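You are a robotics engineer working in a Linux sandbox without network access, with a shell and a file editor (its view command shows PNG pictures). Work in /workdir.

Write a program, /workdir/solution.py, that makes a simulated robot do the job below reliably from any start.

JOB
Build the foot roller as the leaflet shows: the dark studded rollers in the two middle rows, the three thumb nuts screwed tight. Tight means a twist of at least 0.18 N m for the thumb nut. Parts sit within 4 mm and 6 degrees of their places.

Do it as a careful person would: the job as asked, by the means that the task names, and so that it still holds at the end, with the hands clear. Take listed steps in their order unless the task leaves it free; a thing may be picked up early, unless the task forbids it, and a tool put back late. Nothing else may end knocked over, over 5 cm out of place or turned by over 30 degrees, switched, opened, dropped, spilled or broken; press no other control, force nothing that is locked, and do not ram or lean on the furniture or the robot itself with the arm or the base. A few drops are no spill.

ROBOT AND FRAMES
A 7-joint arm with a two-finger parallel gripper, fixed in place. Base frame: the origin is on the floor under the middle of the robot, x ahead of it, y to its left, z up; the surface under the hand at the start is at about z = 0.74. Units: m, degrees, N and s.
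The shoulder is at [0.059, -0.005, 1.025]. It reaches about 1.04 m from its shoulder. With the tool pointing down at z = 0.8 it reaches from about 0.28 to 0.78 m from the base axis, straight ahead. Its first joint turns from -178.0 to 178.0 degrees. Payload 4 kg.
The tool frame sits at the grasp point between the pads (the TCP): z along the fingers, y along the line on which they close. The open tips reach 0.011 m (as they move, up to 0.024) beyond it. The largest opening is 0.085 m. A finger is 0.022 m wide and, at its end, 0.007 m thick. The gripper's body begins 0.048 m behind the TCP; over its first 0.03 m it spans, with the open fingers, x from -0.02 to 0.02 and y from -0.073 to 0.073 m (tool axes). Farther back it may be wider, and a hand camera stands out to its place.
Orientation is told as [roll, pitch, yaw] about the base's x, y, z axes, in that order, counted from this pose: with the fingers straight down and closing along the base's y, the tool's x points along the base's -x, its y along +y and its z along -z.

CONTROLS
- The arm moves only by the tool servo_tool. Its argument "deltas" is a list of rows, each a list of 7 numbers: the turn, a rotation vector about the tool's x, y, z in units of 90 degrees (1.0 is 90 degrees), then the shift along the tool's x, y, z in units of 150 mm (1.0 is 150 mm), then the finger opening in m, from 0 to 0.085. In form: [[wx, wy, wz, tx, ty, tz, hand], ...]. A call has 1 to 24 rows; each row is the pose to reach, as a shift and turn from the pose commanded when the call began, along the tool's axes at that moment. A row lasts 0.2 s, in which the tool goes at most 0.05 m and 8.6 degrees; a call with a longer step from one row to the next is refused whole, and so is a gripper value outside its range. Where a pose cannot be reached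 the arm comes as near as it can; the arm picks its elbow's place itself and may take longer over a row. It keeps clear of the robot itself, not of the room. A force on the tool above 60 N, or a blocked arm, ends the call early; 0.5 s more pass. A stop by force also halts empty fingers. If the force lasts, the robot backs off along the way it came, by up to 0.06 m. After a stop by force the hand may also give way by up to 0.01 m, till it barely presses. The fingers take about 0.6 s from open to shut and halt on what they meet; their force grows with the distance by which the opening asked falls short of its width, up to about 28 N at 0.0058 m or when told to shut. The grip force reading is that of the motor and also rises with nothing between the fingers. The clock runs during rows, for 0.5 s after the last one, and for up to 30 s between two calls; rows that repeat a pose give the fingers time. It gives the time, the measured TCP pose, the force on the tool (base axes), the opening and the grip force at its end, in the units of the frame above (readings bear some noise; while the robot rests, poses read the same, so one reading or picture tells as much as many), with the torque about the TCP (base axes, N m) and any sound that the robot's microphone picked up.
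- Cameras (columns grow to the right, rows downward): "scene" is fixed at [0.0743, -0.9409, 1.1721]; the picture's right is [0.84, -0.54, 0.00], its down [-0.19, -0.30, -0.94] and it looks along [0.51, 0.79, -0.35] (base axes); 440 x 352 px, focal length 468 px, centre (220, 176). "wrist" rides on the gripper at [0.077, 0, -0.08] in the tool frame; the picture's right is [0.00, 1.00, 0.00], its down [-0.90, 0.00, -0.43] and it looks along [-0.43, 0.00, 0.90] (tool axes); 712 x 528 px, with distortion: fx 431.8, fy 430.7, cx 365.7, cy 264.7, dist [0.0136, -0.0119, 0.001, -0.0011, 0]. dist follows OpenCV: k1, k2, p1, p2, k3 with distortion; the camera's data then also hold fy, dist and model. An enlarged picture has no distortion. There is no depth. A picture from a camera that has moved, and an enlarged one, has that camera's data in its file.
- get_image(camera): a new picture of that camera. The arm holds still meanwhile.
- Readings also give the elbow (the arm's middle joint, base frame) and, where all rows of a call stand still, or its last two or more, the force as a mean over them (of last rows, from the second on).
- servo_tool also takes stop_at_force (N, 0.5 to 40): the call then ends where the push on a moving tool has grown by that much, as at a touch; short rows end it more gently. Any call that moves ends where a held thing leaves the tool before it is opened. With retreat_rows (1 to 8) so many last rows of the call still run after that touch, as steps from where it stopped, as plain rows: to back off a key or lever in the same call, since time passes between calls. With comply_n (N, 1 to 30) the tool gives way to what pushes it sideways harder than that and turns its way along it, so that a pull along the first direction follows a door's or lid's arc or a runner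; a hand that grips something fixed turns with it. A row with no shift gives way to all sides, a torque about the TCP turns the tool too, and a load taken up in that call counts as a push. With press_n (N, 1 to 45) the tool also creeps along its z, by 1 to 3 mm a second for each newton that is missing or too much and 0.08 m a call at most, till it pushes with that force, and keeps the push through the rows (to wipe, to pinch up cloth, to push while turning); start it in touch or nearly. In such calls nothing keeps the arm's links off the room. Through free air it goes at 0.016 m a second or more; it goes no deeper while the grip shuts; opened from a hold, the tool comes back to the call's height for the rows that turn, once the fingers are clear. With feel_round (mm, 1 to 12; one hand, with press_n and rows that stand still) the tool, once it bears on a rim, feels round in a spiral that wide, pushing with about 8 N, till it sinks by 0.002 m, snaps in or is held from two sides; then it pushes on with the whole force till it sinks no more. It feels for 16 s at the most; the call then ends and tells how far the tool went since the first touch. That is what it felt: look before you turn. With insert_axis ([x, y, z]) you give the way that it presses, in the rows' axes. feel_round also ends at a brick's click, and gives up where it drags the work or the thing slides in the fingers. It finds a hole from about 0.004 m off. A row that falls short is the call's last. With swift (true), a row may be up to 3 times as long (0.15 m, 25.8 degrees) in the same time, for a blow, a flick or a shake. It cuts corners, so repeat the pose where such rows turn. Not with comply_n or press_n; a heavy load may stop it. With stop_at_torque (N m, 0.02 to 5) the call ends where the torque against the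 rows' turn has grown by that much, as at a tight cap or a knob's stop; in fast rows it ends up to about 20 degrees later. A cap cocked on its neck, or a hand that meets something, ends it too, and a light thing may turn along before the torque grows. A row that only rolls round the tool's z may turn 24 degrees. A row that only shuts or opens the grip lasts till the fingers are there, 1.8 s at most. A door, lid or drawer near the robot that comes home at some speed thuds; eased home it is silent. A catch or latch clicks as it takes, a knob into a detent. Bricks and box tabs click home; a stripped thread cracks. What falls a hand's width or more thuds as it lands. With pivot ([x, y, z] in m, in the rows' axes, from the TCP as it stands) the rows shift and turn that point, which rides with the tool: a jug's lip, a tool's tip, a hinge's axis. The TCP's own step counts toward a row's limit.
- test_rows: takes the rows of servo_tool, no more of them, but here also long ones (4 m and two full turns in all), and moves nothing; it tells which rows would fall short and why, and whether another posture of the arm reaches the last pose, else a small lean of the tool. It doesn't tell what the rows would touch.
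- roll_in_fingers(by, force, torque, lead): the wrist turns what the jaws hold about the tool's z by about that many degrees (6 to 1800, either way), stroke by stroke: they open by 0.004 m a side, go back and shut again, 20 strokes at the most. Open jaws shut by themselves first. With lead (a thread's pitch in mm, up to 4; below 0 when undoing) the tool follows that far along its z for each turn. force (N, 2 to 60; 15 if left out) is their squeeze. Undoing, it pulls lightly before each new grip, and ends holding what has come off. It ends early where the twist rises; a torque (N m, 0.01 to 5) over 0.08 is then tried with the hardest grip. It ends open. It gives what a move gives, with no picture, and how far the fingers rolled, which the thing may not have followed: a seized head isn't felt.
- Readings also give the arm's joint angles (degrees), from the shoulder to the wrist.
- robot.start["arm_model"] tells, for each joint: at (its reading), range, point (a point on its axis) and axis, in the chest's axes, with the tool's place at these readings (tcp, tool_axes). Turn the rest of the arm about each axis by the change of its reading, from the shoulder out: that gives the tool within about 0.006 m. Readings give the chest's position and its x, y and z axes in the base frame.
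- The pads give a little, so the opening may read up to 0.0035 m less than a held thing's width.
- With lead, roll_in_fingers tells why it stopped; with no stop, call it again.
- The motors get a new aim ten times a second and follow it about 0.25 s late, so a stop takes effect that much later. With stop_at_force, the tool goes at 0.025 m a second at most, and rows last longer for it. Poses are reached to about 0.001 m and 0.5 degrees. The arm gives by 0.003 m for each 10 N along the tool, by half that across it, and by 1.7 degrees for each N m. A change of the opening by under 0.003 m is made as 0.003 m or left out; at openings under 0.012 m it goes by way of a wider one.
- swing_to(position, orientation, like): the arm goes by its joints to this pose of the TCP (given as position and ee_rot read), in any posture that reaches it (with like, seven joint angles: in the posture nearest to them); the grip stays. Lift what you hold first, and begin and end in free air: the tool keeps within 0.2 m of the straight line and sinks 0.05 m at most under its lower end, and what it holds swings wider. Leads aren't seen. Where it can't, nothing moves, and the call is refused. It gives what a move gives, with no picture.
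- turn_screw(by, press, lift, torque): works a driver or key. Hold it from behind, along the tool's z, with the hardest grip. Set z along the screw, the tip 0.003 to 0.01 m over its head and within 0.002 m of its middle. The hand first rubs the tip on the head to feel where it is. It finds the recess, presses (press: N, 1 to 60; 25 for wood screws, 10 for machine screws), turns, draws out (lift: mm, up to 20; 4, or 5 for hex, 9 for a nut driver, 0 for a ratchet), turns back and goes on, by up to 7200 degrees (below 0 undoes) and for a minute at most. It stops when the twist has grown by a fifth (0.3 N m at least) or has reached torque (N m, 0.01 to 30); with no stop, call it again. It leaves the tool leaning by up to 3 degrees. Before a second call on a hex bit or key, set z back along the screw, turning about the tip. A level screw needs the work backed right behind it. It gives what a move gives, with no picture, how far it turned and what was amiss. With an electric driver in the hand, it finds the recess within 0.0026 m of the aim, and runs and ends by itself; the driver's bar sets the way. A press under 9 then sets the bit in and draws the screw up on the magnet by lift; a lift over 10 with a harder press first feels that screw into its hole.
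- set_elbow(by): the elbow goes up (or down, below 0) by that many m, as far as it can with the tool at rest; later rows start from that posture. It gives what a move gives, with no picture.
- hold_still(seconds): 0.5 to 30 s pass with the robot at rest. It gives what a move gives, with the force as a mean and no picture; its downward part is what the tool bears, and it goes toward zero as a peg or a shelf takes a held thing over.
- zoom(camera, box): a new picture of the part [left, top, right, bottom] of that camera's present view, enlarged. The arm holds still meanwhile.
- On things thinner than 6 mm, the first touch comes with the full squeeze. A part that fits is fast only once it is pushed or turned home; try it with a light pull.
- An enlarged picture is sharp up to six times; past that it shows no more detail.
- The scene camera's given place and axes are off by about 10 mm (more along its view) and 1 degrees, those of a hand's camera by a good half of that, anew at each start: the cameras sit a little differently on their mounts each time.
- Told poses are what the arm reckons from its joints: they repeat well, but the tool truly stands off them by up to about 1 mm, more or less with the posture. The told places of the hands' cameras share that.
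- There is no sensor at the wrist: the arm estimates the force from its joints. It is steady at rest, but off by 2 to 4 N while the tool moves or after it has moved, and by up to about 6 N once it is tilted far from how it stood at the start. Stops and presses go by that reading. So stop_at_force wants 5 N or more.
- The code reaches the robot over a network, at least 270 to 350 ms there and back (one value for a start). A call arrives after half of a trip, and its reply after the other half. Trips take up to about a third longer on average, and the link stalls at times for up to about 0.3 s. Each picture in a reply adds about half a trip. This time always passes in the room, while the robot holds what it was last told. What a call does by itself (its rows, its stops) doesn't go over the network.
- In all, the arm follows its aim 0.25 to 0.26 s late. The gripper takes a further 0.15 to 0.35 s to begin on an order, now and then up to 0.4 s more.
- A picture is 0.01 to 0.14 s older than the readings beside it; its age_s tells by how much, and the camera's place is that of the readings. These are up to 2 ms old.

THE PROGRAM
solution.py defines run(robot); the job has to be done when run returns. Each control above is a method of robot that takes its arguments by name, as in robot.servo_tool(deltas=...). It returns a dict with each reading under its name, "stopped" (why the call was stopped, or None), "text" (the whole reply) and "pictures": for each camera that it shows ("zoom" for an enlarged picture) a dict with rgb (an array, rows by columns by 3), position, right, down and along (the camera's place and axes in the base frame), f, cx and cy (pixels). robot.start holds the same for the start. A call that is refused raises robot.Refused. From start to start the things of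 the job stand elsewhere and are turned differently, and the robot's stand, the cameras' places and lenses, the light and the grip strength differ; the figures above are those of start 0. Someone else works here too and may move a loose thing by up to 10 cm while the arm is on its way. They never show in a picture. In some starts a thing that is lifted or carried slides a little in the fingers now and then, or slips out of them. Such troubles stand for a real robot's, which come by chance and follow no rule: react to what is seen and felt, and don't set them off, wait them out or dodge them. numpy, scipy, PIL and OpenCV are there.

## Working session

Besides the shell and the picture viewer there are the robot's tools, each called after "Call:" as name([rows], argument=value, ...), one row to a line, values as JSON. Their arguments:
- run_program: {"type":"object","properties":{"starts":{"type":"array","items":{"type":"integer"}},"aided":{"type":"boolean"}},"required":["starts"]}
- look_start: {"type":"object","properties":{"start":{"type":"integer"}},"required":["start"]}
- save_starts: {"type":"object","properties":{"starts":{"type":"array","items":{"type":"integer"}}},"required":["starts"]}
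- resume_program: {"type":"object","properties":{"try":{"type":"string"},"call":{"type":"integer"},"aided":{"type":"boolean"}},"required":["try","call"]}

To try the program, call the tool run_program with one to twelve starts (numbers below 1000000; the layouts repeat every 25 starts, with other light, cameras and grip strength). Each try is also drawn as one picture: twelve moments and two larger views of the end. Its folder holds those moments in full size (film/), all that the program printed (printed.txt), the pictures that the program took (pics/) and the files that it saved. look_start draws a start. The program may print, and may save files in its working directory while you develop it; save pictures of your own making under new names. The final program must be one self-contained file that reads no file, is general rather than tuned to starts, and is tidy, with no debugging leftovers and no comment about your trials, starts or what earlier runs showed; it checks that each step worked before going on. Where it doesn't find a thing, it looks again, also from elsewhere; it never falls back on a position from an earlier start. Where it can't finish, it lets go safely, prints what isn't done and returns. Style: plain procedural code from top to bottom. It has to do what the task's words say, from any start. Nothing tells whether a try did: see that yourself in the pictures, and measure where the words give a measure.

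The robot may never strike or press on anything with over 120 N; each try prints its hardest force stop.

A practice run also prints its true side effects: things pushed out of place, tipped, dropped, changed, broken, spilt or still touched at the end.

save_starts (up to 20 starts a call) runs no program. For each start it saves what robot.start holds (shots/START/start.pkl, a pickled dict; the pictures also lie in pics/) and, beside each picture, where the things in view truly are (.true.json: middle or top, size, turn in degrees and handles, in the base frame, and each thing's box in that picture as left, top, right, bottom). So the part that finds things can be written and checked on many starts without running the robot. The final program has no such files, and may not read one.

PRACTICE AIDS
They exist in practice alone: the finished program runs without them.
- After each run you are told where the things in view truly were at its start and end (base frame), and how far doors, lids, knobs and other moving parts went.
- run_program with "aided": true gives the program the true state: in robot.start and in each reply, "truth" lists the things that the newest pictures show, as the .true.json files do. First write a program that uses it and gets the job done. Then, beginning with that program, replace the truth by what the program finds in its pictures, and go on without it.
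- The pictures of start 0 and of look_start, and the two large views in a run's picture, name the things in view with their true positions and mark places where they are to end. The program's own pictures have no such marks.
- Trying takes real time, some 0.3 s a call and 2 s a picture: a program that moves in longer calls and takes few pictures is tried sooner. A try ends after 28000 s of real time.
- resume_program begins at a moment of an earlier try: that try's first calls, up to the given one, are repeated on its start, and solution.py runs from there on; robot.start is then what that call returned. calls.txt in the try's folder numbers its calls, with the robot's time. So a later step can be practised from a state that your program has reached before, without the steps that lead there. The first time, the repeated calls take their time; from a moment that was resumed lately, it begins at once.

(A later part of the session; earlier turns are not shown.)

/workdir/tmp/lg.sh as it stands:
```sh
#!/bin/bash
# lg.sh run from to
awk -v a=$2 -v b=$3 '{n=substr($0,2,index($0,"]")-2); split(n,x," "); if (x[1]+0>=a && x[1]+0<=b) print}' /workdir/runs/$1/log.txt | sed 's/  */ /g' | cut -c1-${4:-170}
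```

```bash
cd /workdir; tmp/lg.sh 040_start64 570 1400 200 | grep -v "press\|survey\|take_stock\|build_in\|roll:\|force on the\|---\|see_frame" | head -64
```

```text
[576 1204] STOP servo_tool STRESS drop [0.6413, -0.2777, 0.8563] [0.2, -1.9, 0.4] 0.0
[576 1204] travel False [ 642.3 -199.2 850.3] y-178 l20 at [ 641.5 -277.5 856.2] y-179 l20 
[576 1204] insert False [ 641.5 -277.5 856.2] y-179 l20 j[-31. 44. -1. 80. -16. 39. 43.] off [ -3.4 -78.2 45.9] 
[578 1208] put_aside None [ 641.4 -277.8 886.4] y-179 l20 
[615 1283] examine None v93 at [ 647. -338.] -> rai[ 640.8 -344.9 758.9] ax[100. 0. 1.] zz-0.04 m0.63/0.59 err [-2.2 1.1 9.9] (tilt 90 yaw -90.0) cpu17
[620 1309] see_again True v94 [ 640.9 -345.6 757.9] err [-2.1 0.4 8.9] (tilt 90 yaw -90.0) tool [ 723.7 -350.4 819.7] y180 l30 j[-34. 58. 3. 64. -35. 40. 58.] 
[623 1314] see_again True v95 [ 641.5 -346. 756.5] err [-1.5 -0. 7.5] (tilt 90 yaw -90.0) tool [ 728.7 -351.2 815.8] y179 l10 j[-28. 74. 16. 20. -23. 80. 34.] 
[623 1314] plan_grasp None None 
[623 1314] pick False w 0.0292 [ 728.7 -351.2 815.8] y179 l10 firm False 
[623 1314] put_aside None [ 728.7 -351.2 815.8] y179 l10 
[661 1396] examine None v105 at [ 640. -345.] -> rai[ 642.8 -346.2 749.4] ax[100. 0. 0.] zz0.09 m0.80/0.74 err [-0.2 -0.2 0.4] (tilt 90 yaw -90.0) cpu17
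[661 1396] plan_grasp None None 
[666 1422] see_again True v106 [ 645.3 -504.4 762.7] err [ 0.3 -0.4 0.7] (tilt 0 yaw -90.0) tool [ 640.5 -504.5 814. ] y-180 l20 j[-42. 68. 18. 38. -36. 64. 60.] 
[682 1451] see_held True v107 slid [ 0.2 -0.1 0. 0. 0.1 -0.1] m 0.70/0.70 err [ 1.1 -0.3 0.9] (tilt 0 yaw -88.0) 
[689 1464] insert True [ 643.2 -198.6 811.3] y-178 l20 j[-14. 45. 14. 91. -37. 32. 54.] off [ 0.3 -0.4 0.4] 
[693 1469] sits_right True [-0.8 -0.1 1.1 -0.1 -0.2 -0.2] m 0.77 err [ 0.8 -0.3 0.2] (tilt 0 yaw -88.0) 
[693 1469] plan_grasp None None 
[693 1469] plan_drag [ 642.7 -345.4 786.4] y88 l0 way [-66.6 2.3 0. ] 
[704 1501] drag None [ 576.2 -342.7 817.3] y88 l0 
[704 1501] put_aside None [ 576.2 -342.7 817.3] y88 l0 
[742 1584] examine None v118 at [ 577. -338.] -> rai[ 576.3 -343.9 749.3] ax[-100. 3. -1.] zz-0.01 m0.71/0.66 err [-0.7 0.1 0.3] (tilt 90 yaw -92.0) cpu16
[750 1617] see_again True v119 [ 576.2 -343.7 749.8] err [-0.8 0.3 0.8] (tilt 90 yaw -92.0) tool [ 485.6 -340.6 806.8] y178 l1 j[-32. 46. 11. 85. -10. 50. 45.] 
[761 1634] pick False w 0.02 [ 485.8 -341.2 816.2] y178 l1 firm False 
[765 1647] travel False [406.6 260.3 787.7] y-90 l57 at [445.7 19. 858.5] y-127 l34 
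[768 1651] travel False [366.6 260.3 787.7] y-90 l57 at [444.8 31.3 867.2] y-125 l34 
[770 1654] travel False [406.6 310.3 787.7] y-90 l57 at [445.4 47.1 865.6] y-124 l35 
[772 1656] travel False [366.6 310.3 787.7] y-90 l57 at [444.4 62.6 865.2] y-122 l35 
[777 1671] put_aside None [381.4 360.6 784.4] y-90 l57 
[780 1678] travel False [ 560. -100. 1050.] y-90 l57 at [463.2 160.8 943.4] y-91 l57 
[816 1758] examine None v129 at [640. -79.] -> rai[642.4 -80.6 789.4] ax[100. 3. 0.] zz1.00 m0.69/0.63 err [-0.6 0.4 0.4] (tilt 0 yaw -88.0) cpu14
[821 1779] see_again True v130 [642.7 -80.5 789.9] err [-0.3 0.5 0.9] (tilt 0 yaw -88.0) tool [637.6 -81.6 840.7] y-178 l20 j[ -4. 38. 10. 98. -25. 28. 34.] 
[837 1806] see_held True v131 slid [ 0.7 -0.1 -0.4 -0. 0.4 0.3] m 0.73/0.73 err [1.3 0.3 0.6] (tilt 0 yaw -87.0) 
[837 1806] insert False [ 650.2 -435.8 849.6] y-178 l20 j[-39. 58. 8. 52. -25. 58. 56.] off [ 1.1 0.5 39.6] 
[843 1824] put_aside None [ 430.1 -444.7 801.8] y90 l20 
[881 1906] examine None v141 at [ 430. -450.] -> rai[ 430.3 -450.6 750.4] ax[ 0. 100. -0.] zz1.00 m0.82/0.82 err [ 0.3 -0.6 0.4] (tilt 0 yaw 180.0) cpu16
[889 1948] see_again True v142 [ 429.9 -450.4 750.6] err [-0.1 -0.4 0.6] (tilt 0 yaw 180.0) tool [ 429.4 -446.1 801.2] y90 l20 j[-23. 47. 33. 95. -19. 29. -31.] 
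[905 1978] see_held True v143 slid [ 0. 0. -0.3 0. -0.4 -0.2] m 0.73/0.74 err [ 0.3 -0.4 0. ] (tilt 1 yaw -88.0) 
[905 1978] insert False [ 649.1 -436.5 849.1] y-178 l20 j[-45. 58. -6. 52. -11. 56. 49.] off [ 0.1 -0.2 39. ] 
[911 1996] put_aside None [ 430.7 -444.6 801.3] y90 l20 
[950 2081] examine None v153 at [ 430. -450.] -> rai[ 431. -449.8 750.2] ax[ -0. 100. -0.] zz1.00 m0.82/0.82 err [ 1. -0.8 0.2] (tilt 0 yaw -180.0) cpu15
[958 2125] see_again True v154 [ 430.7 -449.8 750.3] err [ 0.7 -0.8 0.3] (tilt 0 yaw -180.0) tool [ 430.5 -445.7 801.4] y90 l20 j[-23. 47. 33. 95. -19. 29. -31.] 
[974 2154] see_held True v155 slid [ 0. 0.1 0. -0. 0. 0.3] m 0.68/0.67 err [ 0.8 -0.3 -0.1] (tilt 0 yaw -88.0) 
[981 2167] insert True [ 646.9 -317.3 810.4] y-178 l20 j[-38. 51. -7. 76. -9. 37. 42.] off [ 0.3 -0.4 -0.1] 
[985 2173] sits_right True [-0.6 -0.3 1.1 0.1 -0.5 -0. ] m 0.72 err [0.4 0.3 0.5] (tilt 0 yaw -88.0) 
[991 2185] see_again True v157 [ 396.3 -248. 748.8] err [0.3 0. 0.8] (tilt 0 yaw 93.0) tool [ 395.7 -247.7 798.3] y171 l0 j[-35. 35. 3. 111. -3. 34. 30.] 
[1004 2210] STOP servo_tool STRESS drop [0.5929, -0.1123, 0.8576] [-1.7, -1.0, 1.0] 0.0
[1004 2210] travel False [643.8 -78.9 857.6] y170 l0 at [ 593. -112. 857.5] y170 l0 
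[1004 2210] insert False [ 593. -112. 857.5] y170 l0 j[-10. 42. 4. 81. -3. 57. 4.] off [-51.7 -31.6 23.8] 
[1006 2214] put_aside None [ 593.3 -112.5 888. ] y170 l0 
[1043 2286] examine None v167 at [ 493. -156.] -> nut[ 493. -152.6 749.1] ax[ 1. 3. -100.] zz-1.00 m0.60/0.58 err [0. 0.4 1.1] (tilt 180 yaw 90.0) cpu10
[1048 2306] see_again True v168 [ 493.1 -152.6 749.4] err [0.1 0.4 1.4] (tilt 180 yaw 90.0) tool [ 484.1 -152.8 799.6] y173 l44 j[ -12. 46. 29. 145. -140. 61. 162.] 
[1059 2324] pick False w 0.0259 [ 484.6 -153.7 800.6] y172 l44 firm False 
[1066 2344] put_aside None [ 430.4 -171. 794.4] y90 l44 
[1104 2422] examine None v178 at [ 430. -149.] -> nut[ 431.3 -150.7 753.6] ax[ -8. 100. -1.] zz-0.01 m0.42/0.42 err [ 0.3 -0.7 0.6] (tilt 90 yaw 4.0) cpu10
[1110 2445] see_again True v179 [ 430.8 -149.9 753.6] err [-0.2 0.1 0.6] (tilt 90 yaw 4.0) tool [ 429.5 -134.5 798.9] y-86 l25 j[ 14. 36. 20. 124. 35. 23. 65.] 
[1126 2474] see_held True v180 slid [ 0.3 -0.1 0.3 0.1 -0.3 0. ] m 0.67/0.66 err [-0.3 -0.8 0.6] (tilt 2 yaw -74.0) 
[1133 2486] insert True [627.5 -87.8 830. ] y-153 l66 j[-74. 81. -63. 118. 15. -15. 73.] off [-0.5 0.5 1.2] 
[1164 2720] tighten True 
[1166 2722] sits_right True [-0.2 -0.5 1. -0.4 -0.1 0. ] m 0.66 err [-0.4 -0. 0.5] (tilt 0 yaw -74.0) 
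[1173 2739] see_again True v183 [ 841.1 -520. 749.2] err [ 0.1 -0. 1.2] (tilt 0 yaw -54.0) tool [ 833.9 -513.8 798.2] y144 l50 j[-31. 75. 6. 40. -3. 15. -3.] 
[1183 2760] STOP servo_tool STRESS drop [0.6802, -0.2614, 0.8556] [-0.7, -2.4, 1.0] 0.0
[1183 2760] travel False [ 638.8 -193.9 856.4] y146 l50 at [ 680.3 -261.3 855.4] y145 l50 
[1183 2760] insert False [ 680.3 -261.3 855.4] y145 l50 j[ -4. 44. 19. 108. -13. -18. -9.] off [ 39.3 -68.7 22.9] 
[1185 2764] put_aside None [ 680.4 -260.8 886.2] y145 l50 
```

```bash
cd /workdir && ls && ls src tmp | head -80 && cat tmp/build.sh && wc -l src/*.py
```

```text
pics
runs
shots
solution.py
src
src_v1
src_v2
start0
tmp
src:
c1.py
dev.py
e1.py
e2.py
e3.py
e4.py
e5.py
explib.py
p1_base.py
p2_shapes.py
p3_see.py
p4_room.py
p5_find.py
p6_steps.py
stress.py
stress2.py
stress3.py

tmp:
a.png
b.png
ba0.py
build.sh
col.py
cs0.pkl
cs1.pkl
d1.py
d10.py
d11.py
d12.py
d13.py
d14.py
d15.py
d16.py
d17.py
d18.py
d19.py
d2.py
d20.py
d21.py
d22.py
d23.py
d24.py
d25.py
d26.py
d27.py
d3.py
d4.py
d5.py
d6.py
d7.py
d8.py
d9.py
e.py
ed.py
ef.py
ev.sh
f1.py
f2.py
fit0.py
geo.py
lay.py
lf.py
lg.sh
mont.py
mounts.pkl
nuts.py
o1.txt
o2.txt
off.py
outl.py
r1.py
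res.sh
resume.py
scenes.png
sh.sh
slips.py
t1.py
t2.py
#!/bin/bash
cd /workdir
if [ "$1" = final ]; then cat src/p[0-9]*.py > solution.py; else cat src/p[0-9]*.py $2 src/dev.py > solution.py; fi
python -c "import ast;ast.parse(open('solution.py').read())" && wc -l solution.py
   17 src/c1.py
   88 src/dev.py
   22 src/e1.py
   51 src/e2.py
   23 src/e3.py
   30 src/e4.py
   14 src/e5.py
   63 src/explib.py
  243 src/p1_base.py
  215 src/p2_shapes.py
  233 src/p3_see.py
  268 src/p4_room.py
  316 src/p5_find.py
  306 src/p6_steps.py
   25 src/stress.py
   14 src/stress2.py
   25 src/stress3.py
 1953 total
```

```bash
cd /workdir && cat src/p1*.py src/p2*.py
```

```text
"""Builds the foot roller: studded rollers, ribbed rollers, cover rails, thumb nuts.

Every part is found by fitting its outline to wrist pictures: where it lies, again just before it is
gripped, in the fingers above its place, and once more after it has been let go. After any mishap the
table is looked over anew; a part that lies awkwardly is freed, set down on a clear spot and taken again.
Lengths are in m and angles in degrees. A pose is a 4 x 4 matrix in the base frame.
"""
from functools import cache
from itertools import product
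from types import SimpleNamespace

import cv2
import numpy as np
from numpy.linalg import inv, norm
from scipy import fft, ndimage
from scipy.optimize import least_squares
from scipy.spatial.transform import Rotation

X, Y, Z = np.eye(3)

# The robot.
FINGERS_DOWN = np.diag([-1.0, 1.0, -1.0])
SHOULDER = np.array([0.06, 0.0, 1.025])
WRIST_TO_TCP, FULL_REACH, EASY_REACH, FOLDED_REACH, NEAREST_WRIST = 0.3095, 0.729, 0.69, 0.25, 0.28
TIP, PAD, OPEN, FINGER_LINK = 0.024, 0.011, 0.085, 0.0575

# The frame: x runs along its three walls, z up from the table.
TABLE = 0.74
WALL_Y, WALL_HALF, WALL_END, WALL_TOP, FLOOR_TOP = 0.119, 0.012, 0.111, 0.039, 0.0148
WALLS, ROWS, HOLES = (-WALL_Y, 0.0, WALL_Y), (-0.078, -0.026, 0.026, 0.078), (-0.1, 0.0, 0.1)
ROW_PITCH, NOTCH_HALF, NOTCH_MOUTH, NOTCH_BLIND, LIP_Z = 0.052, 0.0046, 0.0062, 0.0148, 0.0378
AXLE_Z, DOWEL_TOP, STUD_TOP = 0.033, 0.049, 0.069

# The other things, each about its middle, with x along its length.
HALF = {"studded": (0.046, 0.016, 0.016), "ribbed": (0.046, 0.016, 0.016), "rail": (0.111, 0.009, 0.01),
        "nut": (0.013, 0.013, 0.0085), "frame": (WALL_END, WALL_Y + WALL_HALF, WALL_TOP)}
NAMES = {"studded": "studded roller", "ribbed": "ribbed roller", "rail": "cover rail", "nut": "thumb nut"}
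ROLLERS = ("studded", "ribbed")
PIN, PIN_END, END_RIM, FLANGE = 0.0035, 0.054, 0.014, 0.0435
RIB_PITCH, RIB_GROOVE, BEAD_PITCH, BEAD_GROOVE, BEAD_TOP = 0.01229, 0.003, 0.01215, 0.0014, 0.0156
BORE, BORE_Z = 0.0036, 0.0085
NUT_FACE, KNURL, KNURL_Z, COLLAR, COLLAR_Z = 0.0115, 0.0128, (-0.0037, 0.007), 0.0075, (-0.0085, -0.0055)
TRAY_FLOOR, TRAY_CLEATS, TRAY_TOP, TRAY_RIM, CLEAT_X = 0.006, 0.012, 0.016, 0.005, 0.06
FOOT_X, FOOT_Y, BOARD_Z, BOARD_LENGTH, BOARD_LEAN = 0.0965, 0.21, 0.0085, 0.296, 30
NUT_TRAVEL, NUT_LEAD, SNUG_TORQUE, TIGHT_TORQUES = 0.006, 1.0, 0.15, (0.27, 0.24, 0.22, 0.2, 0.2, 0.19, 0.18, 0.18)

# Colours beside the table's: bounds of log(red / green), log(green / blue) and log(green).
TINTS = {"studded": ((0.04, -0.3, -3), (0.42, 0.25, -0.55)), "ribbed": ((-0.1, -0.03, -0.75), (0.1, 0.2, 1)),
         "rail": ((0.33, -0.4, -3), (2, 0.3, 1)), "nut": ((-0.1, 0.33, -1.3), (0.4, 3, 1)),
         "tray": ((-2, -0.02, -2), (-0.13, 0.4, 1)), "frame": ((0.05, 0.08, -1.2), (0.25, 0.33, 1))}
FAINT, TEXTURE, RIBBING, EDGE_NOISE, VIEW_DISTANCE = 0.025, 0.28, 0.055, 1.5, 0.23
REACHES = (6, 4, 3, 2, 2)
LEVEL_SPREAD = (0.003, 0.003, 0.001, 0.5, 0.5, 3)
FREE_SPREAD = {"studded": (0.003, 0.003, 0.003, 0.1, 5, 5), "ribbed": (0.003, 0.003, 0.003, 0.1, 5, 5),
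               "rail": (0.003, 0.003, 0.003, 10, 3, 3), "nut": (0.003, 0.003, 0.003, 20, 20, 0.1)}

# How each part is taken: its width, the opening round it, how far below its middle the fingertips go, and the
# height over its seat to look from; then the leans of the hand along it and the shifts of the grip to choose from.
ROLLER_GRIP = SimpleNamespace(width=0.031, opening=0.042, depth=0.006, hover=0.028, pitches=(0, 15, -15, 30, -30, 45),
                              alongs=(0, -0.012, 0.012, -0.024, 0.024, -0.036, 0.036), asides=(0, -0.003, 0.003),
                              highers=(0, 0.0015, 0.003, 0.0045))
RAIL_GRIP = SimpleNamespace(width=0.018, opening=0.029, depth=0.005, hover=0.04, pitches=(20, 10, 0, 30, 40, 50),
                            alongs=(0, -0.052, 0.052, -0.09, 0.09), asides=(0, -0.003, 0.003),
                            highers=(0, 0.003, 0.006, 0.009))
NUT_GRIP = SimpleNamespace(width=0.0256, opening=0.036, depth=0.004, hover=0.024, pitches=range(0, 68, 2),
                           alongs=(0, -0.004, 0.004, -0.007, 0.007), asides=(0, -0.004, 0.004, -0.012, 0.012),
                           highers=(0, 0.002, 0.0035, 0.005, 0.0066))
GRIPS = {"studded": ROLLER_GRIP, "ribbed": ROLLER_GRIP, "rail": RAIL_GRIP, "nut": NUT_GRIP}
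PINCH_OPENING, PINCH_DEPTH, PINCH_RANGE, STROKE = 0.032, 0.012, 0.01, 0.005
LOOK_UP, PRESS, NUDGE, CARRY_Z, FIRM_LOSS, ATTEMPTS = 0.03, 0.003, 0.0015, TABLE + 0.085, 0.0062, 14

# The leaflet's steps: each part with its seat in the frame.
STEPS = ([(kind, (x, y, AXLE_Z), 90) for kind, rows in (("studded", ROWS[1:3]), ("ribbed", ROWS[::3]))
          for y in (WALL_Y / 2, -WALL_Y / 2) for x in rows]
         + [("rail", (0, y, WALL_TOP + HALF["rail"][2]), 0) for y in WALLS[::-1]]
         + [("nut", (0, y, WALL_TOP + 2 * HALF["rail"][2] + HALF["nut"][2]), 0) for y in WALLS[::-1]])

# Where to look from: over the table (x, y, lean), and round the frame (x, y, z, yaw, lean, lean's heading).
OVERVIEW_Z = 1.05
OVERVIEW = [(0.56, -0.1, 32), (0.56, -0.45, 32), (0.66, -0.55, 50), (0.56, 0.25, 32),
            (0.36, 0.25, 25), (0.36, -0.1, 25), (0.36, -0.45, 25)]
ASIDES = (0.0, 0.08, -0.08)
WORK_SPACE = np.array([[0.15, -0.8, TABLE + 0.009], [1.05, 0.65, TABLE + 0.08]])
FRAME_VIEWS = [(0, 0, 0.19, 180, 0, 0), (0, -0.03, 0.16, 90, 25, -90), (0, 0, 0.16, 180, 25, 0),
               (0, 0.03, 0.16, 270, 25, 90)]

# What is known while the job goes on; run() tells what it holds.
S = SimpleNamespace()


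# ---------------------------------------------------------------- poses

def turn(vector):
    return Rotation.from_rotvec(vector, degrees=True).as_matrix()


def pose(place=(0, 0, 0), axes=np.eye(3)):
    result = np.eye(4)
    result[:3, :3], result[:3, 3] = axes, place
    return result


def small_move(change):
    """The pose for a shift followed by a rotation vector in radians."""
    return pose(change[:3], cv2.Rodrigues(np.array(change[3:], float))[0])


def carry(frame, points):
    return np.asarray(points) @ frame[:3, :3].T + frame[:3, 3]


def shifted(frame, by):
    return pose(frame[:3, 3] + by, frame[:3, :3])


def gap(a, b):
    """Distance and angle between two poses."""
    return norm(a[:3, 3] - b[:3, 3]), np.degrees(Rotation.from_matrix(a[:3, :3].T @ b[:3, :3]).magnitude())


def near(a, b, distance, angle):
    return gap(a, b)[0] < distance and gap(a, b)[1] < angle


def heading(vector):
    return np.degrees(np.arctan2(vector[..., 1], vector[..., 0]))


def nearest_angle(angle, to):
    return to + (angle - to + 180) % 360 - 180


def attitude(yaw, lean=0.0, toward=0.0):
    """Tool axes: turned by yaw, then with the fingers leaning toward a heading."""
    return turn(turn(toward * Z) @ -Y * lean) @ turn(yaw * Z) @ FINGERS_DOWN


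def yaw_and_lean(axes):
    """Splits tool axes into a yaw and the rotation vector of their lean."""
    hinge = np.cross(-Z, axes[:, 2])
    lean = hinge / max(norm(hinge), 1e-9) * np.degrees(np.arctan2(norm(hinge), -axes[2, 2]))
    return heading((turn(-lean) @ axes @ FINGERS_DOWN)[:, 0]), lean


def easy_yaw(place):
    """The yaw at which the last joint stands in the middle of its range."""
    return 180 + heading(place - SHOULDER)


def stretch(tool):
    """The wrist's distance from the shoulder, for one or many poses of the tool."""
    return norm(tool[..., :3, 3] - WRIST_TO_TCP * tool[..., :3, 2] - SHOULDER, axis=-1)


# ---------------------------------------------------------------- moving

def arm_chain(reply, offsets):
    """How the hand has moved since the arm's model was made, with these offsets added to the joints' readings."""
    chain = pose(reply["chest position"], np.transpose(reply["chest axes"]))
    angles = np.subtract(reply["joint angles"], S.arm["at"]) + offsets
    for point, axes in zip(np.array(S.arm["point"]), turn(angles[:, None] * S.arm["axis"])):
        chain = chain @ pose(point - axes @ point, axes)
    return chain


def true_pose(reply, offsets):
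    """Where the tool stands at these readings if the joints read off by these offsets."""
    axes = Rotation.from_euler("xyz", reply["ee_rot"], degrees=True).as_matrix() @ FINGERS_DOWN
    return arm_chain(reply, offsets) @ inv(arm_chain(reply, 0)) @ pose(reply["position"], axes)


def read(reply, turned=0.0):
    """Notes the readings. The yaw is counted on past a full turn, as the wrist is wound."""
    S.reply, S.tool = reply, true_pose(reply, S.offsets)
    S.yaw = nearest_angle(yaw_and_lean(S.tool[:3, :3])[0], S.yaw + turned)
    S.width = reply["gripper_width"]
    S.joints = np.array(reply["joint angles"])
    return reply


def line_to(start, goal, yaw, step):
    """Poses on the straight way to the goal, turning within the last joint's range, and the yaw at the end."""
    lean = yaw_and_lean(start[:3, :3])[1]
    end_yaw, end_lean = yaw_and_lean(goal[:3, :3])
    end_yaw = nearest_angle(end_yaw, yaw if gap(start, goal)[1] < 20 else easy_yaw(goal[:3, 3]))
    count = int(np.ceil(0.01 + max(gap(start, goal)[0] / step, (abs(end_yaw - yaw) + norm(end_lean - lean)) / 7)))
    shares = np.arange(1, count + 1) / count
    if count > 2:
        shares = np.r_[0.4, np.arange(1, count), count - 0.4, count] / count
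    return [pose(start[:3, 3] + s * (goal[:3, 3] - start[:3, 3]),
                 turn(lean + s * (end_lean - lean)) @ attitude(yaw + s * (end_yaw - yaw))) for s in shares], end_yaw


def move(goal, step=0.04, touch=None):
    """Goes straight to the goal, or till a touch of that force. Tells whether nothing stopped it."""
    way = line_to(S.tool, goal, S.yaw, step)[0] + [goal]
    limit = {"stop_at_force": touch} if touch else {}
    aim = S.tool
    for first in range(0, len(way), 22):
        rows = []
        for row in way[first:first + 22]:
            delta = inv(aim) @ row
            rotation = Rotation.from_matrix(delta[:3, :3]).as_rotvec(degrees=True)
            rows.append(np.r_[rotation / 90, delta[:3, 3] / 0.15, S.opening].tolist())
        try:
            if read(S.robot.servo_tool(deltas=rows, **limit))["stopped"]:
                return False
        except S.robot.Refused:
            return False
        aim = row
    return True


def align(goal):
    """Goes to the goal and takes out what error is left, unless something is in the way."""
    before = np.inf
    for _ in range(4):
        distance, angle = gap(S.tool, goal)
        if distance < 0.0004 and angle < 0.2 or distance > max(0.002, 0.8 * before):
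            break
        if not move(goal, step=0.025):
            return False
        before = distance
    return gap(S.tool, goal)[0] < 0.002


def set_fingers(opening):
    if opening != S.opening:
        S.opening = float(opening)
        read(S.robot.servo_tool(deltas=[[0, 0, 0, 0, 0, 0, S.opening]]))


def swing(goal):
    """Goes to a goal high over the table with the elbow up and the wrist unwound."""
    like = [-heading(goal[:3, 3] - SHOULDER), 25, 0, 80, 0, 45, 0]
    orientation = Rotation.from_matrix(goal[:3, :3] @ FINGERS_DOWN).as_euler("xyz", degrees=True)
    try:
        reply = S.robot.swing_to(position=goal[:3, 3].tolist(), orientation=orientation.tolist(), like=like)
    except S.robot.Refused:
        move(goal)
    else:
        read(reply, easy_yaw(goal[:3, 3]) - S.yaw)


# ---------------------------------------------------------------- shapes

def thing(kind, place):
    return SimpleNamespace(kind=kind, place=place, solids=solids(kind))


def teeth():
    """The stretches of a wall between its notches."""
    cuts = [-WALL_END] + [row + side * NOTCH_MOUTH for row in ROWS for side in (-1, 1)] + [WALL_END]
    return list(zip(cuts[::2], cuts[1::2]))


def box(xs, ys, zs, axis=None):
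    """A solid between these bounds; with an axis, the cylinder within them."""
    bounds = np.sort([xs, ys, zs])
    return pose(bounds.mean(1)), (bounds[:, 1] - bounds[:, 0]) / 2, axis


def about(half, middle=0.0):
    return middle - half, middle + half


@cache
def solids(kind):
    if kind == "frame":
        found = [box(about(WALL_END), about(WALL_Y), (0, FLOOR_TOP))]
        for y in WALLS:
            found.append(box(about(WALL_END), about(WALL_HALF, y), (0, AXLE_Z - PIN)))
            found += [box(xs, about(WALL_HALF, y), (0, WALL_TOP)) for xs in teeth()]
            found += [box(about(0.003, x), about(0.003, y), (WALL_TOP, top), 2)
                      for x, top in zip(HOLES, (DOWEL_TOP, STUD_TOP, DOWEL_TOP))]
        return found
    if kind == "leaflet":
        board = pose([-FOOT_X, 0, BOARD_Z], turn(BOARD_LEAN * Y)) @ pose([0.005, 0, BOARD_LENGTH / 2])
        return [(board, np.array([0.005, FOOT_Y, BOARD_LENGTH / 2]), None),
                box(about(FOOT_X), about(FOOT_Y), (0, 0.002)), box((0, FOOT_X), about(FOOT_Y - 0.03), (0, 0.15))]
    x, y, z = HALF[kind]
    if kind in ROLLERS:
        return [box(about(x), about(y), about(z), 0), box(about(PIN_END), about(PIN), about(PIN), 0)]
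    return [box(about(x), about(y), about(z), 2 if kind == "nut" else None)]


def tray(place, x, y):
    """A tray of these half sizes, with the cleats that the rails lie on."""
    found = [box(about(x), about(y), (0, TRAY_FLOOR))]
    for side in (-1, 1):
        found += [box(about(0.005, side * CLEAT_X), about(y), (0, TRAY_CLEATS)),
                  box((side * x, side * (x - TRAY_RIM)), about(y), (0, TRAY_TOP)),
                  box(about(x), (side * y, side * (y - TRAY_RIM)), (0, TRAY_TOP))]
    return SimpleNamespace(kind="tray", place=place, solids=found, half=np.array([x, y]))


def link(start, end, half_width):
    """A bar of the finger's linkage between two pivots in the tool's y-z plane."""
    span = np.subtract(end, start)
    place = pose([0, *np.add(start, end) / 2], turn(heading(span) * X))
    return place, np.array([half_width, norm(span) / 2 + 0.005, 0.0065]), None


def finger_swing(opening):
    """The angle in radians of the links that carry the fingers, and how far the tips are then drawn back."""
    swung = np.arccos((opening / 2 - 0.0055) / FINGER_LINK)
    return swung, FINGER_LINK * (1 - np.sin(swung))


@cache
def finger_solids(opening):
    """The pads and the links that carry them, in the tool frame."""
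    swung, back = finger_swing(opening)
    y, z = opening / 2, -0.0205 - back
    elbow = np.array([0.0306, -0.0835]) + 0.0317 * np.array([np.cos(swung - 0.99), np.sin(swung - 0.99)])
    found = []
    for side in (-1, 1):
        flip = np.array([side, 1])
        knuckle, wrist = flip * (y + 0.0077, z), flip * (y + 0.0257, z - 0.0065)
        found += [box(about(PAD), (side * y, side * (y + 0.008)), (z + 0.028, TIP - back)),
                  box(about(PAD), (side * y, side * (y + 0.014)), (z, z + 0.028)),
                  link(knuckle, wrist, 0.014), link(wrist, flip * elbow, 0.009),
                  link(knuckle, flip * (0.0132, -0.0775), 0.0195)]
    return found


def hand_solids(opening):
    """The fingers, the palm, the wrist and what is fixed to it, in the tool frame."""
    return finger_solids(opening) + [
        box(about(0.02), about(0.058), (-0.095, -0.068)), box(about(0.038), about(0.038), (-0.17, -0.09), 2),
        box(about(0.047), about(0.047), (-0.36, -0.15), 2), box((0.055, 0.097), about(0.017), (-0.117, -0.073)),
        box((-0.054, -0.03), about(0.018), (-0.117, -0.077)), box((0.03, 0.076), about(0.046), (-0.167, -0.123))]


def placed_solids(things):
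    return [(one.place @ place, half, axis) for one in things for place, half, axis in one.solids]


def line(start, end, spacing=0.004):
    """Points along a straight edge, each with the edge's direction."""
    span = np.subtract(end, start)
    count = max(3, round(norm(span) / spacing))
    shares = (np.arange(count)[:, None] + 0.5) / count
    return np.hstack([start + shares * span, np.tile(span / norm(span), (count, 1))])


def arc(middle, u, v, radius, half_angle, count):
    angles = ((np.arange(count)[:, None] + 0.5) / count * 2 - 1) * half_angle
    return np.hstack([middle + radius * (np.cos(angles) * u + np.sin(angles) * v),
                      np.cos(angles) * v - np.sin(angles) * u])


def facing(axis, eye):
    """The eye's distance from an axis, the way toward it and the way across."""
    toward = eye - axis * (eye @ axis) + 1e-9
    return norm(toward), toward / norm(toward), np.cross(axis, toward / norm(toward))


def drum_edges(axis, ends, radius, eye, count):
    """What is seen of a cylinder: its two sides, the near rim, part of the far one."""
    distance, u, v = facing(axis, eye)
    limb = np.arccos(min(radius / distance, 1))
    edges = []
    for end, outward in zip(ends, (-1, 1)):
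        half_angle = np.pi if outward * (eye @ axis - end) > 0 else limb
        edges.append(arc(end * axis, u, v, radius, half_angle, round(count * half_angle / np.pi)))
    for side in (-1, 1) if limb > 0.5 else ():
        offset = radius * (np.cos(limb) * u + side * np.sin(limb) * v)
        edges.append(line(offset + ends[0] * axis, offset + ends[1] * axis, 0.003))
    return edges


def box_edges(half, eye, spacing):
    """The edges that bound a box as the eye sees it."""
    edges = []
    for (along, a, b), side_a, side_b in product(((0, 1, 2), (1, 2, 0), (2, 0, 1)), (-1, 1), (-1, 1)):
        if (side_a * eye[a] > half[a]) != (side_b * eye[b] > half[b]):
            x, y, z = np.diag(half)[[along, a, b]]
            edges.append(line(side_a * y + side_b * z - x, side_a * y + side_b * z + x, spacing))
    return edges


def roller_edges(kind, eye):
    """A roller's two wavy sides, its end rims and its pins."""
    end, crest, _ = HALF[kind]
    along = np.arange(-end, end + 1e-6, 0.00025)[:, None]
    if kind == "ribbed":
        radius = crest - RIB_GROOVE * abs(np.cos(np.pi * along / RIB_PITCH))
    else:
        radius = BEAD_TOP - BEAD_GROOVE * abs(np.sin(np.pi * along / BEAD_PITCH))
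    radius = np.where(abs(along) > FLANGE, np.interp(abs(along), (FLANGE, end), (crest, END_RIM)), radius)
    distance, u, v = facing(X, eye)
    angles = np.radians(np.arange(30, 150, 3))
    scale = distance / (max(distance, 2 * crest) - radius * np.cos(angles))
    xs = np.arange(-end + 0.001, end, 0.001)
    slots = np.rint((eye[0] + (along - eye[0]) * scale - xs[0]) / 0.001).astype(int).clip(-1, len(xs)) + 1
    width = np.zeros(len(xs) + 2)
    np.maximum.at(width, slots, radius * np.sin(angles) * scale)
    width, slope = width[1:-1, None], np.gradient(width[1:-1], 0.001)[:, None]
    edges = [np.hstack([xs[:, None] * X + side * width * v, (X + side * slope * v) / np.hypot(1, slope)])[::2]
             for side in (-1, 1)]
    for side in (-1, 1):
        edges.append(arc(side * end * X, u, v, END_RIM, np.pi, 32) if side * eye[0] > end
                     else arc(side * FLANGE * X, u, v, crest, 1.3, 16))
        pin = drum_edges(X, sorted([side * end, side * PIN_END]), PIN, eye, 8)
        edges += [pin[side > 0]] + pin[2:]
    return edges


@cache
def frame_edges():
    """The walls' top edges, their feet on the floor and the lips of their notches."""
    edges = []
    for y, side in product(WALLS, (-1, 1)):
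        face = y + side * WALL_HALF
        edges += [line([a + 0.001, face, WALL_TOP], [b - 0.001, face, WALL_TOP]) for a, b in teeth()]
        edges.append(line([side * WALL_END, y - WALL_HALF, WALL_TOP], [side * WALL_END, y + WALL_HALF, WALL_TOP]))
        if side * y > 0:
            continue
        edges.append(line([-WALL_END, face, FLOOR_TOP], [WALL_END, face, FLOOR_TOP], 0.01))
        back = face - side * NOTCH_BLIND if y else 0
        for row in ROWS:
            edges += [line([x, face, LIP_Z], [x, back, LIP_Z]) for x in about(NOTCH_HALF, row)]
            if y:
                edges.append(line([row - NOTCH_HALF, back, WALL_TOP], [row + NOTCH_HALF, back, WALL_TOP]))
    for x, side in product(about(WALL_END), (-1, 1)):
        edges.append(line([x, side * WALL_HALF, FLOOR_TOP], [x, side * (WALL_Y - WALL_HALF), FLOOR_TOP], 0.007))
    return edges


def outline(kind, eye):
    """Edge points with their directions, as seen from an eye; all in the thing's own frame."""
    if kind == "frame":
        edges = list(frame_edges())
        for part in S.built:
            own = outline(part.kind, carry(inv(part.seat), eye))[::1 if part.kind == "rail" else 4]
            edges.append(np.hstack([carry(part.seat, own[:, :3]), own[:, 3:] @ part.seat[:3, :3].T]))
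    elif kind in ROLLERS:
        edges = roller_edges(kind, eye)
    elif kind == "nut":
        edges = drum_edges(Z, KNURL_Z, KNURL, eye, 48)
        if eye[2] > 0.2 * norm(eye):
            edges[1] = arc(HALF[kind][2] * Z, X, Y, NUT_FACE, np.pi, 64)
        else:
            edges.append(drum_edges(Z, COLLAR_Z, COLLAR, eye, 32)[0])
        if eye[2] < -0.3 * norm(eye):
            edges.append(arc(COLLAR_Z[0] * Z, X, Y, BORE, np.pi, 24))
    elif kind == "rail":
        edges = box_edges(HALF[kind], eye, 0.004)
        edges += [arc(x * X + np.sign(eye[2]) * BORE_Z * Z, X, Y, BORE, np.pi, 16) for x in HOLES
                  if abs(eye[2]) > 0.6 * abs(eye[1])]
    else:
        slope = BOARD_LENGTH * turn(BOARD_LEAN * Y) @ Z
        edges = [line([-FOOT_X, -FOOT_Y, 0.002], [-FOOT_X, FOOT_Y, 0.002], 0.008)]
        for y in about(FOOT_Y):
            corner = np.array([-FOOT_X, y, BOARD_Z])
            edges += [line([-FOOT_X, y, 0.002], [FOOT_X, y, 0.002]), line(corner, corner + slope)]
    return np.vstack(edges)
```

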